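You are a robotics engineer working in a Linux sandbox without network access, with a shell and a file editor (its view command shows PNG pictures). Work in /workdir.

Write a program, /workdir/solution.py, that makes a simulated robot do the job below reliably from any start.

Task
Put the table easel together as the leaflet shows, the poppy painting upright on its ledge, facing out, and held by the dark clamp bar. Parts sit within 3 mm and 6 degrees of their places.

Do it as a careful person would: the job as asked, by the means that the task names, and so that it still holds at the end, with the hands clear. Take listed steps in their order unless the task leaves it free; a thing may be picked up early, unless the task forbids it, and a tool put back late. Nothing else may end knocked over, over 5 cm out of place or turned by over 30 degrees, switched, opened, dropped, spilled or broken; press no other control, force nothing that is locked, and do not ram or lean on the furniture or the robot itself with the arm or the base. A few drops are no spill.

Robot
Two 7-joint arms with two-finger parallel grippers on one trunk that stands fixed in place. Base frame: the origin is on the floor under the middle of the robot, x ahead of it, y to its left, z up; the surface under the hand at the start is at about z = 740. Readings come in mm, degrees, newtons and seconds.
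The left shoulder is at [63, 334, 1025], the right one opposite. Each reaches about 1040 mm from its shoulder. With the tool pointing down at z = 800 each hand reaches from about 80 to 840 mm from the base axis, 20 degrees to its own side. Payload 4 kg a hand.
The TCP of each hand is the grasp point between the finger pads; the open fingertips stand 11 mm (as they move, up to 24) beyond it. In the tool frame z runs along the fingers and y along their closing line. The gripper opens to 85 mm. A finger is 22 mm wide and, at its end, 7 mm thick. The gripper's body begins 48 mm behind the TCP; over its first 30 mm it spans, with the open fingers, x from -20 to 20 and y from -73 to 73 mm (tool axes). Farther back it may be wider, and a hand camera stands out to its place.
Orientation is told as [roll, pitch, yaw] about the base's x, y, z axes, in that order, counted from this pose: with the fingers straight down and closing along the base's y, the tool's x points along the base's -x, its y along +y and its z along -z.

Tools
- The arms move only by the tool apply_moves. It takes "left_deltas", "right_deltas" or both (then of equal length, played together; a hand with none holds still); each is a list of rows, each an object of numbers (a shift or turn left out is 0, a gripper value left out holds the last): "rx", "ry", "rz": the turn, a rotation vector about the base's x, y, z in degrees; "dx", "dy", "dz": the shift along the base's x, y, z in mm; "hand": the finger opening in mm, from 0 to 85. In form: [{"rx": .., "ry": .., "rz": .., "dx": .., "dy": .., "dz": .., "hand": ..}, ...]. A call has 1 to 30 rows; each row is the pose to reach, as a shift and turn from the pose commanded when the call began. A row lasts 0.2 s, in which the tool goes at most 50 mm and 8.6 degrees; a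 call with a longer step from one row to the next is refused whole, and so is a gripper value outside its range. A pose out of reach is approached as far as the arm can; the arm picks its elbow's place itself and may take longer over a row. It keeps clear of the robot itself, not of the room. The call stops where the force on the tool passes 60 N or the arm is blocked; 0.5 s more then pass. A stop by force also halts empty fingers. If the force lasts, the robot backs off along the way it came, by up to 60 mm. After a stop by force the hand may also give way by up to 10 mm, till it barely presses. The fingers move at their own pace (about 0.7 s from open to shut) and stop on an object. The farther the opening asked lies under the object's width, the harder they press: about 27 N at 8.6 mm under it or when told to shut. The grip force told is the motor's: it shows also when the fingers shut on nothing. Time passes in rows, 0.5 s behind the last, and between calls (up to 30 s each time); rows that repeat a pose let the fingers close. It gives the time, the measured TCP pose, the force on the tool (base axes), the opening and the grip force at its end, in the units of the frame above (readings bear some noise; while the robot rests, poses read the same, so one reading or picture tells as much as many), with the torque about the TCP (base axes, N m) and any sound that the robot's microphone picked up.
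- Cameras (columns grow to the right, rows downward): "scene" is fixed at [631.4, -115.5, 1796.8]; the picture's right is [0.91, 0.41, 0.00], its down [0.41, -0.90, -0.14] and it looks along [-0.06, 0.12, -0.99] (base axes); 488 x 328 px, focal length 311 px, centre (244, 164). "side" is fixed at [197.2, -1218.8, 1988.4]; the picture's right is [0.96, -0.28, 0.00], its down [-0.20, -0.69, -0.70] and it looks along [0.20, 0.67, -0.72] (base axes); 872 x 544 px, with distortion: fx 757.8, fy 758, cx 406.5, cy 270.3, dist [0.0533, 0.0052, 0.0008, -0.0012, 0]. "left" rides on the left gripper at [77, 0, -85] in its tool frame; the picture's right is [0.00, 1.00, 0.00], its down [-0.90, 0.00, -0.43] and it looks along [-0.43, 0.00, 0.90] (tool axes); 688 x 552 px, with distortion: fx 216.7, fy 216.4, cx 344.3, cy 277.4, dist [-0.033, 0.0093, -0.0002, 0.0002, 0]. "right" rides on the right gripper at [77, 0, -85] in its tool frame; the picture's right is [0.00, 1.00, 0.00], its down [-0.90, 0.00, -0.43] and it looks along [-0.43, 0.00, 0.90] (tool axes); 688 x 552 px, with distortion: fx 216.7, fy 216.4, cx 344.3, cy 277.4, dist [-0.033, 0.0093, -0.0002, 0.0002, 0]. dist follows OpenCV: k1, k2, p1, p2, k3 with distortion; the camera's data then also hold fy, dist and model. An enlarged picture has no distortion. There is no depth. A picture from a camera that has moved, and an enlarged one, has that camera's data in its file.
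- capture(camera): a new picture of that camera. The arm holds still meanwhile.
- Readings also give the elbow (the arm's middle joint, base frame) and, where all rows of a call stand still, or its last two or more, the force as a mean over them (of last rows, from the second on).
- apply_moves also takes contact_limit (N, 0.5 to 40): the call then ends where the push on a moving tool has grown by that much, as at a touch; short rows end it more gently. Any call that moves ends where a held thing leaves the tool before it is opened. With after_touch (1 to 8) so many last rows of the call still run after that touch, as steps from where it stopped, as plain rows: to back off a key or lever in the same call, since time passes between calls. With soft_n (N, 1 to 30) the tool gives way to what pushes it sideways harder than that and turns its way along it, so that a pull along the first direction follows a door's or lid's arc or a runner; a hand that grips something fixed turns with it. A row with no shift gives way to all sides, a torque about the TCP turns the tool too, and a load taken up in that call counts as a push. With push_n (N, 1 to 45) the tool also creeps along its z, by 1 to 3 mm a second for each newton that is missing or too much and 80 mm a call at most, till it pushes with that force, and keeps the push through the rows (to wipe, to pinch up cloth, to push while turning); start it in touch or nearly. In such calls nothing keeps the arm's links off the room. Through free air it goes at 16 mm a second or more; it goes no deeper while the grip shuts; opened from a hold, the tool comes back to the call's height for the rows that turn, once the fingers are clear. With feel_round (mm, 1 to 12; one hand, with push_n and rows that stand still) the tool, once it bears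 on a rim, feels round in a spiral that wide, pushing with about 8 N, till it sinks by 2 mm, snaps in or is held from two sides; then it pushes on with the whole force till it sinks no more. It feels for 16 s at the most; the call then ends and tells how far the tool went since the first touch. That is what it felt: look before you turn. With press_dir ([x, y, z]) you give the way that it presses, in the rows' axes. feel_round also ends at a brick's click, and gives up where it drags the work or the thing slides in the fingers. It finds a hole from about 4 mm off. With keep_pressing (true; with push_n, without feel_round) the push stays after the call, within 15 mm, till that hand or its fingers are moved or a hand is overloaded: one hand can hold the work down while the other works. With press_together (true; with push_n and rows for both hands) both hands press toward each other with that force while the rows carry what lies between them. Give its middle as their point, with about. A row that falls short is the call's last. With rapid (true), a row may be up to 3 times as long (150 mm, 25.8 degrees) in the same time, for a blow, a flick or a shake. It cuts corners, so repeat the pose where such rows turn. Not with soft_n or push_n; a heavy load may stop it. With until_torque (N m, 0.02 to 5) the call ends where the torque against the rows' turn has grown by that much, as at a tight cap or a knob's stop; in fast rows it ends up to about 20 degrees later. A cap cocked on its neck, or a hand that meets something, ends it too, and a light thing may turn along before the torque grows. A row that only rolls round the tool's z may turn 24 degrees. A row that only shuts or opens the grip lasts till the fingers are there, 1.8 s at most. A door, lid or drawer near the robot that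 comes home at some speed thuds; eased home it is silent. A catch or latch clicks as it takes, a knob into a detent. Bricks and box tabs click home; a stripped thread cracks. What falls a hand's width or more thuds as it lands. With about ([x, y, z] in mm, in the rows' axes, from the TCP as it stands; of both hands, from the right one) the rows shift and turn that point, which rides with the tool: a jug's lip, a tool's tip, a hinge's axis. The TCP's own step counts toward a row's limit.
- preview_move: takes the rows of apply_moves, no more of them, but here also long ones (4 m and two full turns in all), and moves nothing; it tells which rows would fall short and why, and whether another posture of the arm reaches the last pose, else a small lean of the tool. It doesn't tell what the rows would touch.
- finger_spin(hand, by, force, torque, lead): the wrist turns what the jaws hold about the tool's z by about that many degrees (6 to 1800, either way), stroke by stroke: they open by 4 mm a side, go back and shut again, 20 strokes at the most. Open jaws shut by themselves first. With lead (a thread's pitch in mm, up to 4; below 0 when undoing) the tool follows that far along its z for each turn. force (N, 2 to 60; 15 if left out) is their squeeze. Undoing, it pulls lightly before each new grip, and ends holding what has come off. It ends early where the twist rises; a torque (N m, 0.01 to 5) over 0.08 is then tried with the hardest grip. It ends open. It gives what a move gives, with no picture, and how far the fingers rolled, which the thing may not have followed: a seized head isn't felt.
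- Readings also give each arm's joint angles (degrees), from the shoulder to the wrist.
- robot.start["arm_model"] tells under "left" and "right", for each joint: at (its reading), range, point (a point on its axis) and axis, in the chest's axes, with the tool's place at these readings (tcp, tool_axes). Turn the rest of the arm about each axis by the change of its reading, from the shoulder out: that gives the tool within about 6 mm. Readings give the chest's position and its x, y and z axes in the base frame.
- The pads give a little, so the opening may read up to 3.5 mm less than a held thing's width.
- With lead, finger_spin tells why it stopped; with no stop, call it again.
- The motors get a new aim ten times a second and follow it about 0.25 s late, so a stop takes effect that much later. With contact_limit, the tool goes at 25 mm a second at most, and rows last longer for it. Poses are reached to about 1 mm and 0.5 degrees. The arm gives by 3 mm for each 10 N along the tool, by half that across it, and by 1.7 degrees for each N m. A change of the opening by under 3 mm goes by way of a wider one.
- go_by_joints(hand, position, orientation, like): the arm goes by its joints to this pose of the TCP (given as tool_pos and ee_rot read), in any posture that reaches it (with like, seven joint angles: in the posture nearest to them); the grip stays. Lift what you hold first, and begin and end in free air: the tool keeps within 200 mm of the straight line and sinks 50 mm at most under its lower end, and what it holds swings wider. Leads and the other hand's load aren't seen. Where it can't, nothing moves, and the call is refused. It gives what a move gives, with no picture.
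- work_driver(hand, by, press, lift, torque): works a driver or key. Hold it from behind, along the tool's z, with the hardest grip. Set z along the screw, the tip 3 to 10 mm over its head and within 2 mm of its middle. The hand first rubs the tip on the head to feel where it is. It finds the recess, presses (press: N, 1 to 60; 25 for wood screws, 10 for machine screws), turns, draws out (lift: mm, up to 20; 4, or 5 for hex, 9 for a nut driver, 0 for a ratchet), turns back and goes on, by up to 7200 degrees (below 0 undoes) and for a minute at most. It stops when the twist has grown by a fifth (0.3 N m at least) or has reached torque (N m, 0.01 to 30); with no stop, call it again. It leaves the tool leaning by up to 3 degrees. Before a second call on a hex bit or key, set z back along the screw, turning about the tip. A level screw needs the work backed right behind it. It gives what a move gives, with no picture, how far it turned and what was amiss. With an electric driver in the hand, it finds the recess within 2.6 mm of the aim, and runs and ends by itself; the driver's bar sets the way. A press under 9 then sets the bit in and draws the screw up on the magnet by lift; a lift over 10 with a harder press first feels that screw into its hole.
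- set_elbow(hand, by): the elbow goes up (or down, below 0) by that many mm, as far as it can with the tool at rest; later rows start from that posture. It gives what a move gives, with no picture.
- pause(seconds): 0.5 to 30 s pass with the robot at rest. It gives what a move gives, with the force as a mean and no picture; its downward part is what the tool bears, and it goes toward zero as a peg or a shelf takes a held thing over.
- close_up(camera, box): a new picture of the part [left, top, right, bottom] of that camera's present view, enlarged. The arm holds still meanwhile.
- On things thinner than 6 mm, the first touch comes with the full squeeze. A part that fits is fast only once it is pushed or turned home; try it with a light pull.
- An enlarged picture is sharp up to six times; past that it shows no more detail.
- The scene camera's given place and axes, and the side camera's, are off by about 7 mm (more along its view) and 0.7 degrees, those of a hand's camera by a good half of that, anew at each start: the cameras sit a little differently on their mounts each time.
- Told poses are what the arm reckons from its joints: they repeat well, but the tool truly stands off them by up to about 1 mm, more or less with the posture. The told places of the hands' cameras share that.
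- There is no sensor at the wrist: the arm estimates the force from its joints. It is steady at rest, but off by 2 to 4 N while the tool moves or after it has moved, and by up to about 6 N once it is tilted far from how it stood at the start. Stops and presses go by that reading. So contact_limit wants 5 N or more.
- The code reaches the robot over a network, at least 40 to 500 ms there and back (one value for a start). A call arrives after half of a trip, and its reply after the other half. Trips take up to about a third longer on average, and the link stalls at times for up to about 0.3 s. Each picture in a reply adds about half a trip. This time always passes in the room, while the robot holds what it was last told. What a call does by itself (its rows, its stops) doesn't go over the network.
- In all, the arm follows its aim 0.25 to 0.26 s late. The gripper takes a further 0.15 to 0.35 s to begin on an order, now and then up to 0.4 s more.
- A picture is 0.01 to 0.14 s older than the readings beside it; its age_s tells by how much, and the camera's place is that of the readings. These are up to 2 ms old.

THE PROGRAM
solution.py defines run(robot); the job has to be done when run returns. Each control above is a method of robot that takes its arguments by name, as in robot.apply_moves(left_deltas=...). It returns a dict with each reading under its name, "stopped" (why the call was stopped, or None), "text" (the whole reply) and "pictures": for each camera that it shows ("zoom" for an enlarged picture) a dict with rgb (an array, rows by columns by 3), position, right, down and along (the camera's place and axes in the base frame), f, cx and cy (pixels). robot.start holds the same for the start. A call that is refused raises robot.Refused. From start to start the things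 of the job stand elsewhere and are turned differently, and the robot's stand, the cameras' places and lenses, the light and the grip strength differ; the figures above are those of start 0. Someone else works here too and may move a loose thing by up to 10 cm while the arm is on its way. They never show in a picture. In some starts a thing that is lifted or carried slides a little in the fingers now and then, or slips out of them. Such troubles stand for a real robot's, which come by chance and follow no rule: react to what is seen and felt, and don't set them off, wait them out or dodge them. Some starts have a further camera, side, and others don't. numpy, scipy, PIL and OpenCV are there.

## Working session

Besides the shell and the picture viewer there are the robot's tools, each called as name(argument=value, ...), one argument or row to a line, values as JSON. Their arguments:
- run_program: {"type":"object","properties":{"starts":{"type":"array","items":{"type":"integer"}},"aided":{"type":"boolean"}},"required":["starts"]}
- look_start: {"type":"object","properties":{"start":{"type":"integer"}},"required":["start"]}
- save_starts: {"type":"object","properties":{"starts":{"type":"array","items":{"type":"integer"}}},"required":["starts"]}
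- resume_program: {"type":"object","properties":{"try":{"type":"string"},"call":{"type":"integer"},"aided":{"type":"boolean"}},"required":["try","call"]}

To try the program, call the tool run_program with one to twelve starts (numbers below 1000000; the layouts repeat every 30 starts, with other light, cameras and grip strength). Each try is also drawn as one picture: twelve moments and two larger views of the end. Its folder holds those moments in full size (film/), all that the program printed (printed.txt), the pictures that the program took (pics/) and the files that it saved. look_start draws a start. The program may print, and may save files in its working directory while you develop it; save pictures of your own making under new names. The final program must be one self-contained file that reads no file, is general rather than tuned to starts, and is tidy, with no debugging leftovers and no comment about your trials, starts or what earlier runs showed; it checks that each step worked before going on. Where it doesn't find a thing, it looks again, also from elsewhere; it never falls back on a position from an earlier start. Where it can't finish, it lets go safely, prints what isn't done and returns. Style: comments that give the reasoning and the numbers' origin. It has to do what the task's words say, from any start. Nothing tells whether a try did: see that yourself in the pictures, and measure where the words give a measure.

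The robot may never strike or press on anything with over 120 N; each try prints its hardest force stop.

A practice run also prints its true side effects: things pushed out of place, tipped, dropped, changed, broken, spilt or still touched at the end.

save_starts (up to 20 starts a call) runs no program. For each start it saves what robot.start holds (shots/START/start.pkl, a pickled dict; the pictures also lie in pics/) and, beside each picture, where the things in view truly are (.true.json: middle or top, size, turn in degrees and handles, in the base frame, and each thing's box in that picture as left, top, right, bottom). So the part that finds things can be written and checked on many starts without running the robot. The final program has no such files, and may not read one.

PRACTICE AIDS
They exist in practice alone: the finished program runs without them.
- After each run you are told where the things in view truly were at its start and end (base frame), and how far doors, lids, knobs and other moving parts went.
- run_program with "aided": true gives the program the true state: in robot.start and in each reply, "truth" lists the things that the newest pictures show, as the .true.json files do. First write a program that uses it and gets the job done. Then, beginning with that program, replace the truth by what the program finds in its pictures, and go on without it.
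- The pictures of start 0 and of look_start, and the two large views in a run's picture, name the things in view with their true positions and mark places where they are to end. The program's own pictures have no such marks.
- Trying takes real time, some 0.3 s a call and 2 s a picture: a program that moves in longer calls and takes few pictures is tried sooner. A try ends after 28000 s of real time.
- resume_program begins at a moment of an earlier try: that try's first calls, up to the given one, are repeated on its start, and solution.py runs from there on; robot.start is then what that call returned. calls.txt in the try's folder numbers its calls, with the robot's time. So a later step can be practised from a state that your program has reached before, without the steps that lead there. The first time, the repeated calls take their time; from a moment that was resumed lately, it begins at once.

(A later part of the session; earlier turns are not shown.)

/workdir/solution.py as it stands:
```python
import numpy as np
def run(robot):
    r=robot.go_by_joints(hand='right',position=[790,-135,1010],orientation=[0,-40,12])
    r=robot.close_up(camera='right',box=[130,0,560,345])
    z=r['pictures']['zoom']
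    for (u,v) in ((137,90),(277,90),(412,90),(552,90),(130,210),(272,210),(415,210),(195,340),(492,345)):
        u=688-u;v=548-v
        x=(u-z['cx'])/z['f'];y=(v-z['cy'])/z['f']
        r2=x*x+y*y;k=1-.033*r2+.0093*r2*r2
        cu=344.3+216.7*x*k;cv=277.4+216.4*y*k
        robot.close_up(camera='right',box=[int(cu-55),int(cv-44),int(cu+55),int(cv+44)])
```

View /workdir/v/a.png

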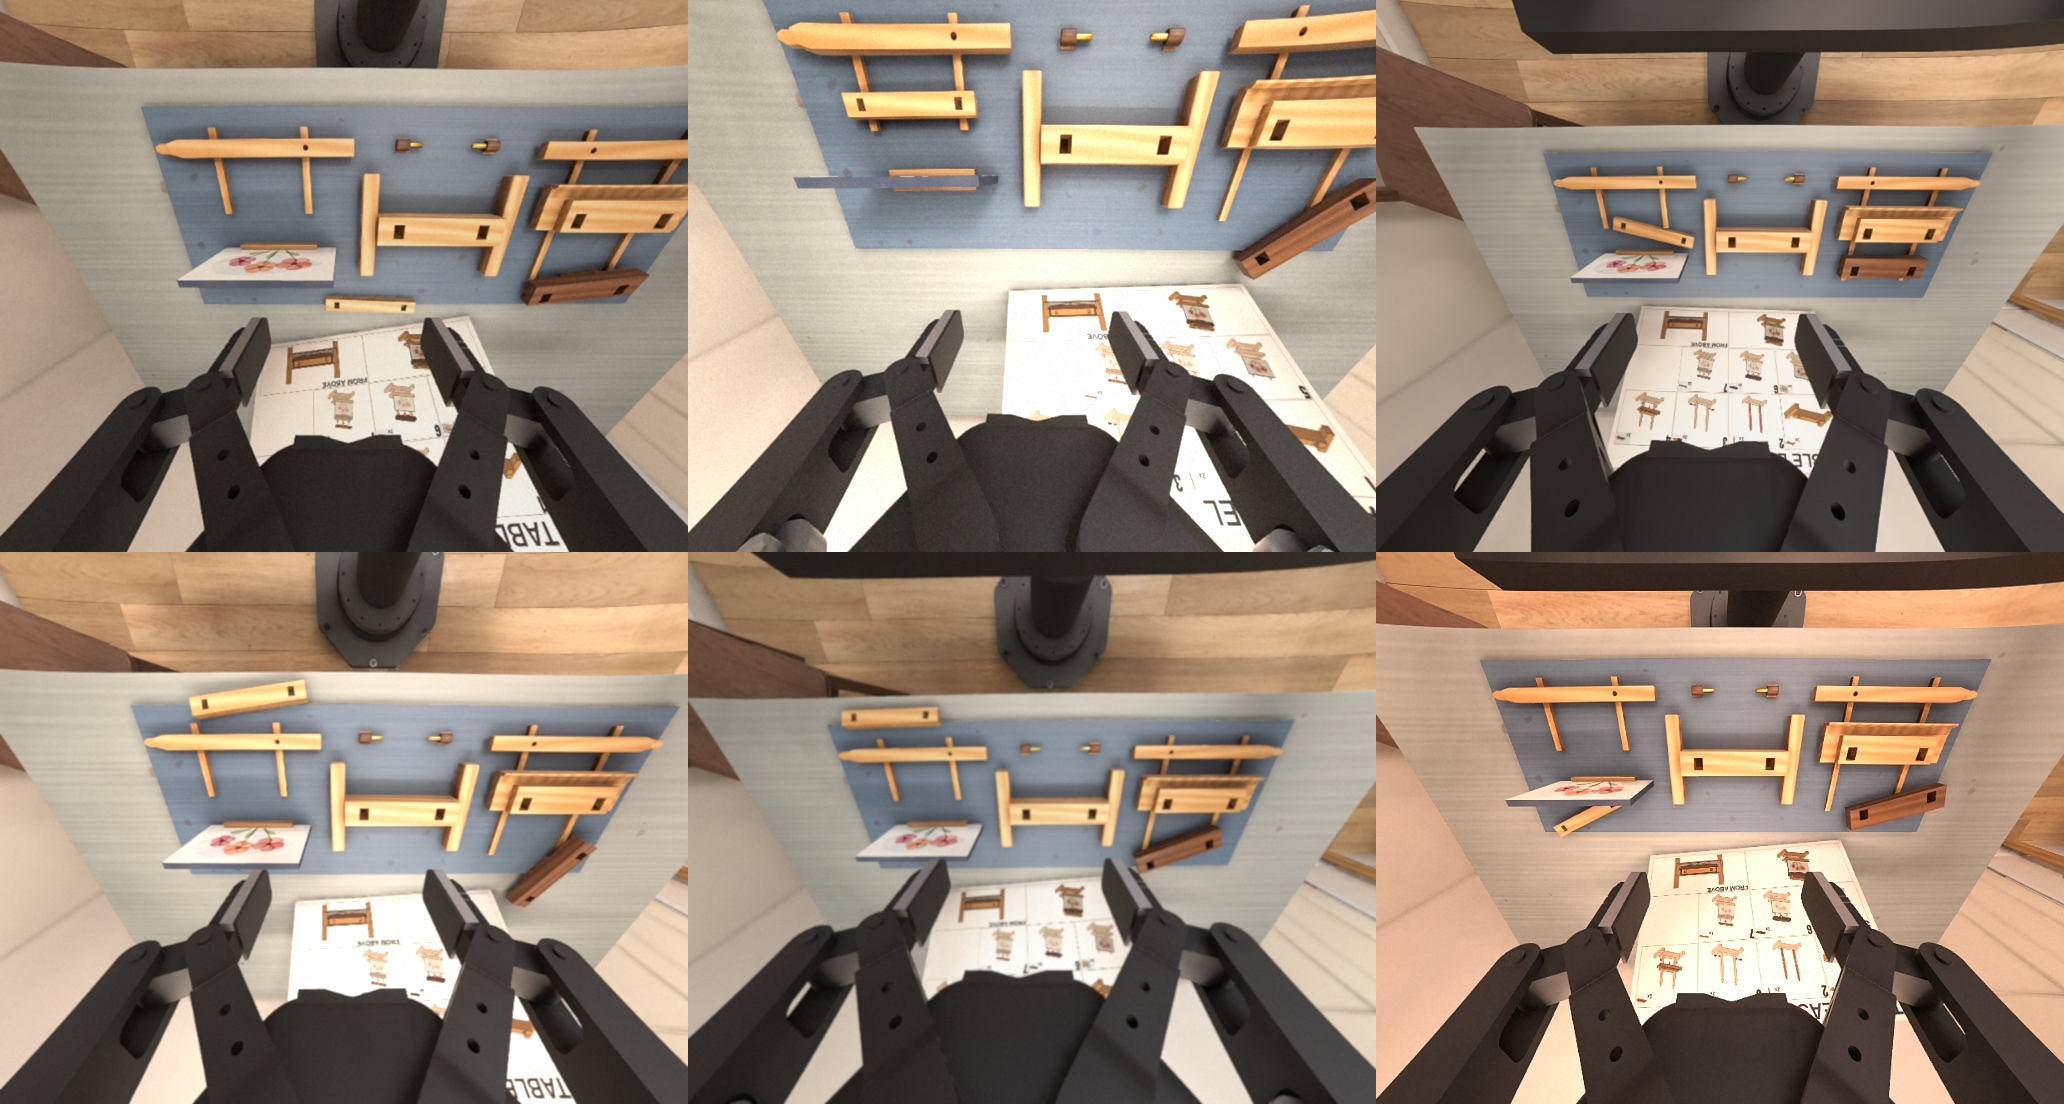

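View /workdir/v/b.png

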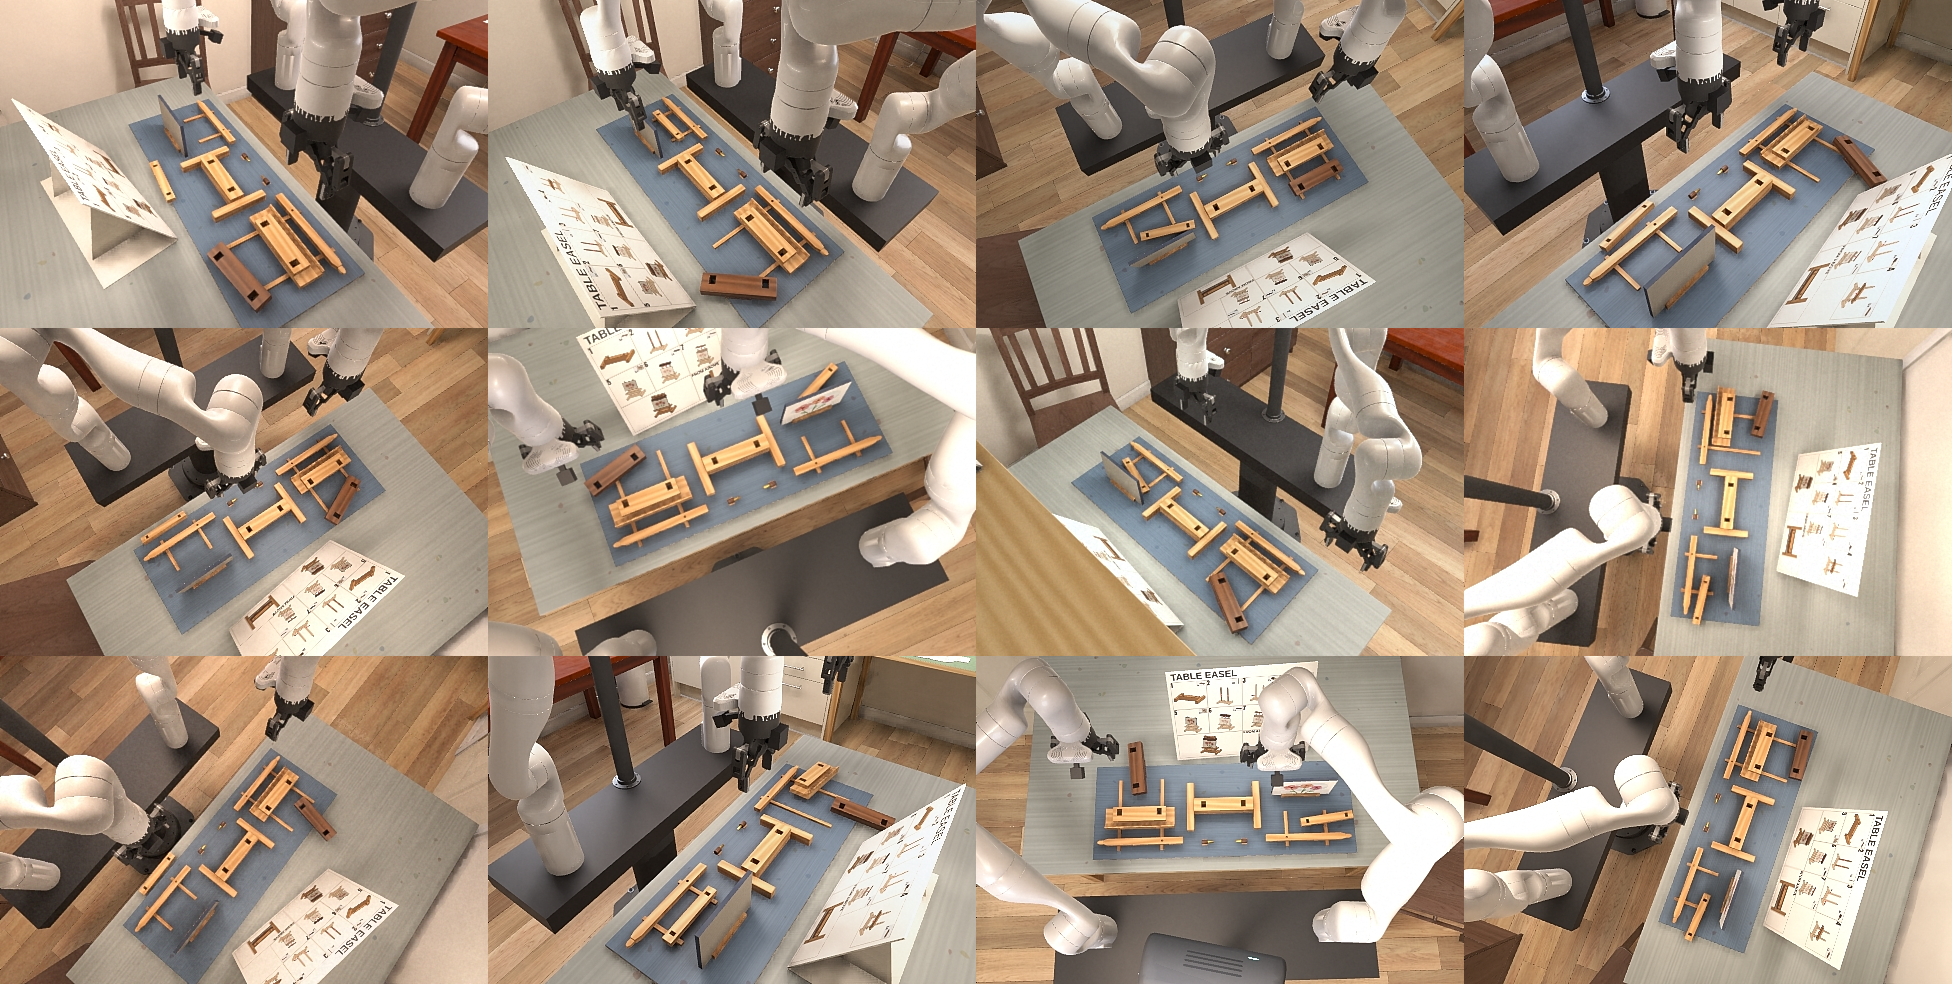

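```bash
cd /workdir; mkdir -p src; cat > src/probe_lib.py <<'E'
import numpy as np, pickle, json
from scipy.spatial.transform import Rotation as Rot
np.set_printoptions(precision=2,suppress=True,linewidth=200)
R0=np.diag([-1.,1,-1])
def unit(v):
    v=np.asarray(v,float); return v/np.linalg.norm(v)
def rv(v): return Rot.from_rotvec(v,degrees=True).as_matrix()
def eul(e): return Rot.from_euler('xyz',e,degrees=True).as_matrix()@R0
class P:
    def __init__(s,robot):
        s.r=robot; s.last=robot.start; s.log=[]
        s.cmd={h:s.pose(h) for h in('left','right')}
    def pose(s,h): return np.array(s.last[h+'_tool_pos']),eul(s.last[h+'_ee_rot'])
    def move(s,h,p=None,R=None,hand=None,step=45,**kw):
        p0,Ra=s.cmd[h]
        p=p0 if p is None else np.array(p,float); R=Ra if R is None else R
        w=Rot.from_matrix(R@Ra.T).as_rotvec(degrees=True); d=p-p0
        n=int(max(1,np.ceil(np.linalg.norm(d)/step),np.ceil(np.linalg.norm(w)/8)))
        rows=[]
        for i in range(1,n+1):
            t=i/n; row=dict(zip(('dx','dy','dz','rx','ry','rz'),map(float,np.r_[d*t,w*t])))
            if hand is not None: row['hand']=hand
            rows.append(row)
        s.last=s.r.apply_moves(**{h+'_deltas':rows},**kw)
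        s.cmd[h]=(p,R) if not s.last['stopped'] else s.pose(h)
        q,Q=s.pose(h)
        print(h,'move',p,'err',q-p,Rot.from_matrix(Q@R.T).as_rotvec(degrees=True),s.last['stopped'],'F',s.last[h+'_contact_force'],'open',s.last[h+'_opening'],s.last[h+'_gripper_force'],'J',s.last[h+'_joint angles'],s.last['text'].split('clock')[0])
        return s.last
    def joints(s,h,p,R,**kw):
        s.last=s.r.go_by_joints(hand=h,position=list(map(float,p)),orientation=list(Rot.from_matrix(R@R0).as_euler('xyz',degrees=True)),**kw)
        s.cmd[h]=(np.array(p,float),R)
        q,Q=s.pose(h)
        print(h,'joints',p,'err',q-p,Rot.from_matrix(Q@R.T).as_rotvec(degrees=True),s.last['stopped'],'J',s.last[h+'_joint angles'])
    def shot(s,cam,box=None,tag=''):
        r=s.r.capture(camera=cam) if box is None else s.r.close_up(camera=cam,box=[int(b) for b in box])
        s.last={**s.last,**r}
        pic=dict(r['pictures']['zoom' if box is not None else cam]); pic['cam']=cam; pic['tag']=tag
        pic['tool']={h:s.pose(h) for h in('left','right')}; pic['truth']=r.get('truth'); pic['opening']={h:s.last[h+'_opening'] for h in('left','right')}
        pic['joints']={h:s.last[h+'_joint angles'] for h in('left','right')}
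        if cam in('left','right'):
            p,R=s.pose(cam); print('  shot',len(s.log),tag,R.T@(pic['position']-p),'keys',len(r))
        s.log.append(pic); return pic
    def save(s): pickle.dump(s.log,open('log.pkl','wb'))
    def view(s,h,target,R,dist,zoom=2.5,tag='',joints=False):
        ray=unit([0.1,0,1])
        p=np.array(target,float)-R@(np.array([77,0,-85.])+dist*ray)
        if joints: s.joints(h,p,R)
        else: s.move(h,p,R)
        a=np.radians(25.5)+np.arctan(.1); v=277.4-216.4*np.tan(a)
        w,hh=344/zoom,276/zoom
        return s.shot(h,[344-w,max(0,v-hh),344+w,v+hh],tag)
E
cat src/probe_lib.py > solution.py; cat >> solution.py <<'E'
def run(robot):
    p=P(robot)
    try:
        B=np.array([475,-85,748.])
        L,Rr='left','right'
        p.move(Rr,[430,-350,1100])
        p.view(L,B+[-20,255,25],eul([0,0,0]),260,2,'left top')
        p.view(L,B+[-20,255,25],eul([0,-40,0]),260,2,'left front')
        p.view(L,B+[-20,255,25],eul([0,0,-90]),280,2,'left top90')
        p.view(L,B+[-20,340,25],eul([0,-60,-90]),240,3,'left side')
        p.view(L,B+[-105,370,15],eul([0,-30,-90]),190,6,'tip side')
        p.view(L,B+[-105,360,15],eul([0,0,-90]),190,6,'tip top')
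        p.view(L,B+[-22,315,35],eul([0,-5,-90]),190,5,'ledge hole')
        p.view(L,B+[62,315,30],eul([0,-5,-90]),190,5,'clamp hole')
        p.view(L,B+[-105,165,20],eul([0,-5,-90]),190,5,'post foot')
        p.move(L,[450,350,1050],eul([0,0,-45]))
        p.view(Rr,B+[-20,0,25],eul([0,0,0]),300,2,'base top')
        p.view(Rr,B+[-20,0,25],eul([0,-40,0]),260,2.5,'base front')
        p.view(Rr,B+[0,-60,38],eul([0,-5,0]),220,6,'socket')
        p.view(Rr,B+[0,60,38],eul([0,-25,0]),190,6,'socket')
        p.view(Rr,B+[-110,-51,7],eul([0,-5,0]),190,6,'peg')
        p.view(Rr,B+[-20,0,25],eul([0,0,90]),320,2,'base top90')
        p.view(Rr,B+[-20,0,25],eul([0,-30,90]),360,2.5,'base side')
        p.view(Rr,B+[-20,-240,25],eul([0,-10,90]),330,2,'right top')
        p.view(Rr,B+[-20,-240,45],eul([0,-40,0]),300,2,'right front')
        p.view(Rr,B+[-11,-214,14],eul([0,-15,0]),260,4,'rail')
        p.move(Rr,[450,-150,1000],eul([0,0,0]))
        p.move(L,[430,120,1000],eul([0,-90,-90]))
        p.shot(L,[144,0,544,320],'gripper side')
        p.move(Rr,None,eul([0,0,90]))
        p.shot(L,[144,0,544,320],'gripper open')
        p.move(Rr,hand=20)
        p.shot(L,[144,0,544,320],'gripper 20')
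        p.shot(Rr,None,'fingers 20')
    finally: p.save()
E
```

```text
(no output)
```

run_program(
  starts=[3],
  aided=true,
)

```text
start 3: the program ran to its end; ended at 68 s after 48 calls; force stops 0; side effects: none; picture: runs/007_start3/film.png
truly, at the start (base frame, mm): easel post middle [370.0, 169.0, 763.0], turned 91.0 degrees; easel peg middle [365.0, -34.0, 755.0], turned -164.0 degrees; easel post middle [370.0, -339.0, 763.0], turned 89.0 degrees; easel peg middle [365.0, -136.0, 755.0], turned -164.0 degrees; easel ledge middle [442.0, 170.0, 770.0], turned -90.0 degrees; poppy painting middle [515.0, -325.0, 808.0], turned -90.0 degrees; dark clamp bar middle [532.0, 170.0, 763.0], turned -90.0 degrees; easel top rail middle [464.0, -299.0, 755.0], turned 76.0 degrees; easel base middle [475.0, -85.0, 767.0], turned -90.0 degrees; table easel drawing board middle [470.0, -85.0, 751.0], turned -90.0 degrees; table easel leaflet middle [749.0, -151.0, 873.0], turned -92.0 degrees
truly, at the end (base frame, mm): easel post middle [370.0, 169.0, 763.0], turned 91.0 degrees; easel peg middle [365.0, -34.0, 755.0], turned -164.0 degrees; easel post middle [370.0, -339.0, 763.0], turned 89.0 degrees; easel peg middle [365.0, -136.0, 755.0], turned -164.0 degrees; easel ledge middle [442.0, 170.0, 770.0], turned -90.0 degrees; poppy painting middle [515.0, -325.0, 808.0], turned -90.0 degrees; dark clamp bar middle [532.0, 170.0, 763.0], turned -90.0 degrees; easel top rail middle [464.0, -299.0, 755.0], turned 76.0 degrees; easel base middle [475.0, -85.0, 767.0], turned -90.0 degrees; table easel drawing board middle [470.0, -85.0, 751.0], turned -90.0 degrees; table easel leaflet middle [749.0, -151.0, 873.0], turned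 -92.0 degrees
, -37.5, 83.1, 27.9, 63.0, 138.0] 
  shot 11 socket [ 76.57   0.99 -84.74] keys 5
right move [517.94 -25.   920.84] err [-0.34 -0.4   0.66] [-0.09  0.3  -0.24] None F [0.0, 1.0, -1.4] open 85.3 0.0 J [32.7, 29.4, -14.7, 99.0, 39.1, 40.8, 107.7] 
  shot 12 socket [ 77.     1.58 -84.84] keys 5
right move [ 451.47 -136.    867.02] err [-1.57  1.    0.08] [ 0.1  -0.1   0.21] None F [0.0, 0.7, 0.1] open 85.3 0.0 J [9.2, 29.9, -26.5, 107.8, 23.1, 42.8, 131.3] 
  shot 13 peg [ 75.21   0.64 -85.32] keys 5
right move [ 455.     23.84 1006.41] err [ -1.6  -58.04 -50.51] [  1.34  -1.56 -33.01] None F [-0.7, -0.2, 0.1] open 85.3 0.1 J [7.7, 36.9, -50.2, 85.8, 30.5, 69.5, 174.7] 
  shot 14 base top90 [ 75.74   0.04 -84.8 ] keys 5
right move [ 455.   -123.9  1066.02] err [ -1.3  -57.1  -51.52] [  1.22  14.99 -29.14] None F [-0.1, 0.3, -0.9] open 85.3 0.1 J [-47.2, 63.6, -108.6, 102.4, 47.2, 72.4, 175.1] 
  shot 15 base side [ 76.02  -0.01 -85.19] keys 5
right move [ 455.   -259.09 1031.74] err [ -0.9  -57.61 -51.34] [  1.84   4.34 -32.65] None F [-0.5, 0.6, 0.4] open 85.3 0.1 J [-49.8, 69.1, -114.7, 101.5, 59.3, 97.3, 175.4] 
  shot 16 right top [ 75.35   0.84 -84.76] keys 5
right move [ 399.61 -325.   1025.24] err [ -0.01 -57.5  -49.44] [ 20.03  -0.89 -26.15] None F [0.6, 0.7, -1.6] open 85.3 0.0 J [-107.4, 28.9, -115.6, 144.9, 84.4, 28.2, 73.0] 
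  shot 17 right front [ 76.74   1.09 -84.68] keys 5
right move [ 518.41 -299.    956.42] err [ -1.71 -58.2  -50.42] [  7.05  -1.41 -32.01] None F [0.1, 1.0, -0.4] open 85.3 0.0 J [-48.7, 40.0, -70.9, 112.0, 59.2, 51.4, 96.6] 
  shot 18 rail [ 77.03   1.35 -84.44] keys 5
right move [ 450. -150. 1000.] err [ -1.6 -57.9 -49.8] [ -1.42  -1.59 -32.91] None F [-1.2, 0.9, 0.6] open 85.3 0.1 J [-26.3, 38.4, -73.1, 101.0, 41.0, 71.8, 89.1] 
left move [ 430.  120. 1000.] err [-165.4 -149.8    6.2] [41.76  1.86  1.81] None F [-0.8, -0.2, -0.8] open 85.3 0.1 J [-31.1, 43.5, -100.2, 132.7, 66.2, 19.3, 155.6] 
  shot 19 gripper side [ 76.1   -0.03 -83.8 ] keys 5
right move [ 450. -150. 1000.] err [ -1.3 -58.4 -50.4] [  1.62  -1.32 -32.81] None F [-1.0, 0.5, 0.2] open 85.3 0.1 J [-30.8, 54.3, -94.1, 102.4, 55.6, 84.5, 165.4] 
  shot 20 gripper open [ 76.17  -0.02 -83.87] keys 5
right move [ 450. -150. 1000.] err [ -1.2 -58.3 -50.3] [  1.62  -1.32 -32.91] None F [-1.3, 1.0, 0.1] open 20.4 0.1 J [-30.8, 54.4, -94.1, 102.3, 55.6, 84.5, 165.4] 
  shot 21 gripper 20 [ 76.24  -0.02 -83.81] keys 5
  shot 22 fingers 20 [ 75.82  -0.1  -84.77] keys 5
```

```bash
cd /workdir; ls runs/007_start3; head -27 runs/007_start3/printed.txt; cat > tools/show.py <<'E'
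import sys,pickle,numpy as np,cv2
log=pickle.load(open(sys.argv[1]+'/log.pkl','rb'));out=sys.argv[2];cols=int(sys.argv[3])
ims=[]
for i in sys.argv[4:]:
    p=log[int(i)];im=np.zeros((552,688,3),np.uint8);a=p['rgb'][:552,:688];im[:a.shape[0],:a.shape[1]]=a
    cv2.putText(im,i+' '+p['tag'],(5,18),0,.6,(0,255,0),2);ims.append(im)
while len(ims)%cols: ims.append(ims[0]*0)
cv2.imwrite(out,np.vstack([np.hstack(ims[i:i+cols]) for i in range(0,len(ims),cols)])[...,::-1])
E
python3 tools/show.py runs/007_start3 v/a.png 2 0 1 2 3;python3 tools/show.py runs/007_start3 v/b.png 3 4 5 6 7 8 13; python3 tools/show.py runs/007_start3 v/c.png 3 9 10 11 12 16 18
```

```text
calls.txt
film
film.png
log.pkl
pics
printed.txt
solution.py
right move [ 430. -350. 1100.] err [-0.2 -0.4  0.4] [ 0.2 -0.   0. ] None F [-0.7, 0.9, -0.3] open 85.3 0.0 J [-35.8, 11.0, -39.9, 86.9, 7.1, 84.6, 175.6] 
left move [557.87 170.   946.71] err [ 0.23 -0.3   0.59] [0.  0.1 0. ] None F [0.4, 0.8, 0.5] open 85.3 0.3 J [3.4, 36.2, -25.2, 77.8, 15.5, 69.5, 150.3] 
  shot 0 left top [ 77.15  -0.1  -83.97] keys 5
left move [422.15 170.   972.19] err [-0.15  0.1   0.01] [0.23 0.   0.19] None F [-1.6, 1.7, 0.2] open 85.3 0.0 J [17.4, 4.2, -28.4, 134.9, 71.8, 31.1, 74.0] 
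  shot 1 left front [ 76.87  -0.66 -84.35] keys 5
left move [455.    65.14 966.61] err [-1.4   1.36 -0.21] [-0.7  -0.31  1.3 ] None F [-0.6, 1.1, -0.5] open 85.3 0.0 J [0.1, 77.4, -118.1, 86.9, 77.8, 117.4, 175.5] 
  shot 2 left top90 [ 75.81  -0.31 -84.74] keys 5
left move [455.   337.76 937.27] err [  -3.   -203.36   21.43] [44.5   0.61  2.02] None F [0.1, 1.1, -1.8] open 85.3 0.0 J [-13.3, 88.7, -134.4, 101.7, 79.1, 117.4, 175.2] 
  shot 3 left side [ 76.23   0.25 -84.96] keys 5
left move [370.   253.97 901.07] err [  -3.4  -203.07   22.23] [44.72 -0.74  2.1 ] None F [-0.6, 1.2, -1.3] open 85.3 0.2 J [9.9, 65.9, -93.9, 92.3, 63.2, 107.3, 164.1] 
  shot 4 tip side [ 76.31   0.44 -84.42] keys 5
left move [370.   179.09 867.06] err [  -3.8  -185.29   29.34] [37.32 -1.08  1.34] None F [-1.7, 0.6, 0.0] open 85.3 0.1 J [34.9, 67.6, -66.8, 65.3, 58.2, 117.5, 175.5] 
  shot 5 tip top [ 76.41   0.19 -85.01] keys 5
left move [453.   143.53 895.02] err [ -84.1  -150.83    2.18] [42.04 -1.48  1.61] None F [-1.9, 0.2, -0.3] open 85.3 0.1 J [34.9, 67.4, -66.8, 65.2, 58.6, 117.3, 175.6] 
  shot 6 ledge hole [ 75.96  -0.05 -84.83] keys 5
left move [537.   143.53 890.02] err [-165.6  -149.73    5.78] [42.04 -1.48  1.61] None F [-1.8, 0.0, -0.2] open 85.3 0.1 J [34.7, 67.5, -66.6, 65.1, 58.9, 117.2, 175.9] 
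  shot 7 clamp hole [ 76.07   0.17 -85.48] keys 5
left move [370.    -6.47 880.02] err [-166.7  -148.53    5.78] [41.55 -1.84  1.87] None F [-2.0, 0.0, -0.1] open 85.3 0.0 J [67.4, 69.0, -42.2, 38.9, 39.0, 117.6, 175.3] 
  shot 8 post foot [ 76.4    0.73 -84.85] keys 5
left move [ 450.  350. 1050.] err [-165.9 -149.8    6.2] [30.66 28.51  1.78] None F [-0.3, -1.2, -1.5] open 85.3 0.0 J [9.2, 30.7, -44.2, 87.8, 14.6, 111.8, 166.2] 
right move [561.85 -85.   986.51] err [ 0.45 -1.    0.69] [-0.2 -0.2 -0.1] None F [-0.7, 0.4, -0.3] open 85.3 0.1 J [8.4, 41.4, -37.0, 64.6, 24.0, 81.0, 138.2] 
  shot 9 base top [ 76.51   0.97 -84.87] keys 5
right move [422.15 -85.   972.19] err [ 0.75  0.2  -0.19] [-0.23 -0.1  -0.19] None F [0.5, 1.7, -2.0] open 85.3 0.0 J [46.8, 11.5, -11.0, 125.4, 65.6, 39.1, 71.0] 
  shot 10 base front [ 76.29   0.86 -84.38] keys 5
right move [ 561.84 -145.    928.02] err [-0.74  0.    0.28] [ 0.  -0.1  0.2] None F [0.1, 0.7, -0.5] open 85.3 0.1 J [-0.5, 38.3, -37.5, 83.1, 27.9, 63.0, 138.0] 
  shot 11 socket [ 76.57   0.99 -84.74] keys 5
right move [517.94 -25.   920.84] err [-0.34 -0.4   0.66] [-0.09  0.3  -0.24] None F [0.0, 1.0, -1.4] open 85.3 0.0 J [32.7, 29.4, -14.7, 99.0, 39.1, 40.8, 107.7] 
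```

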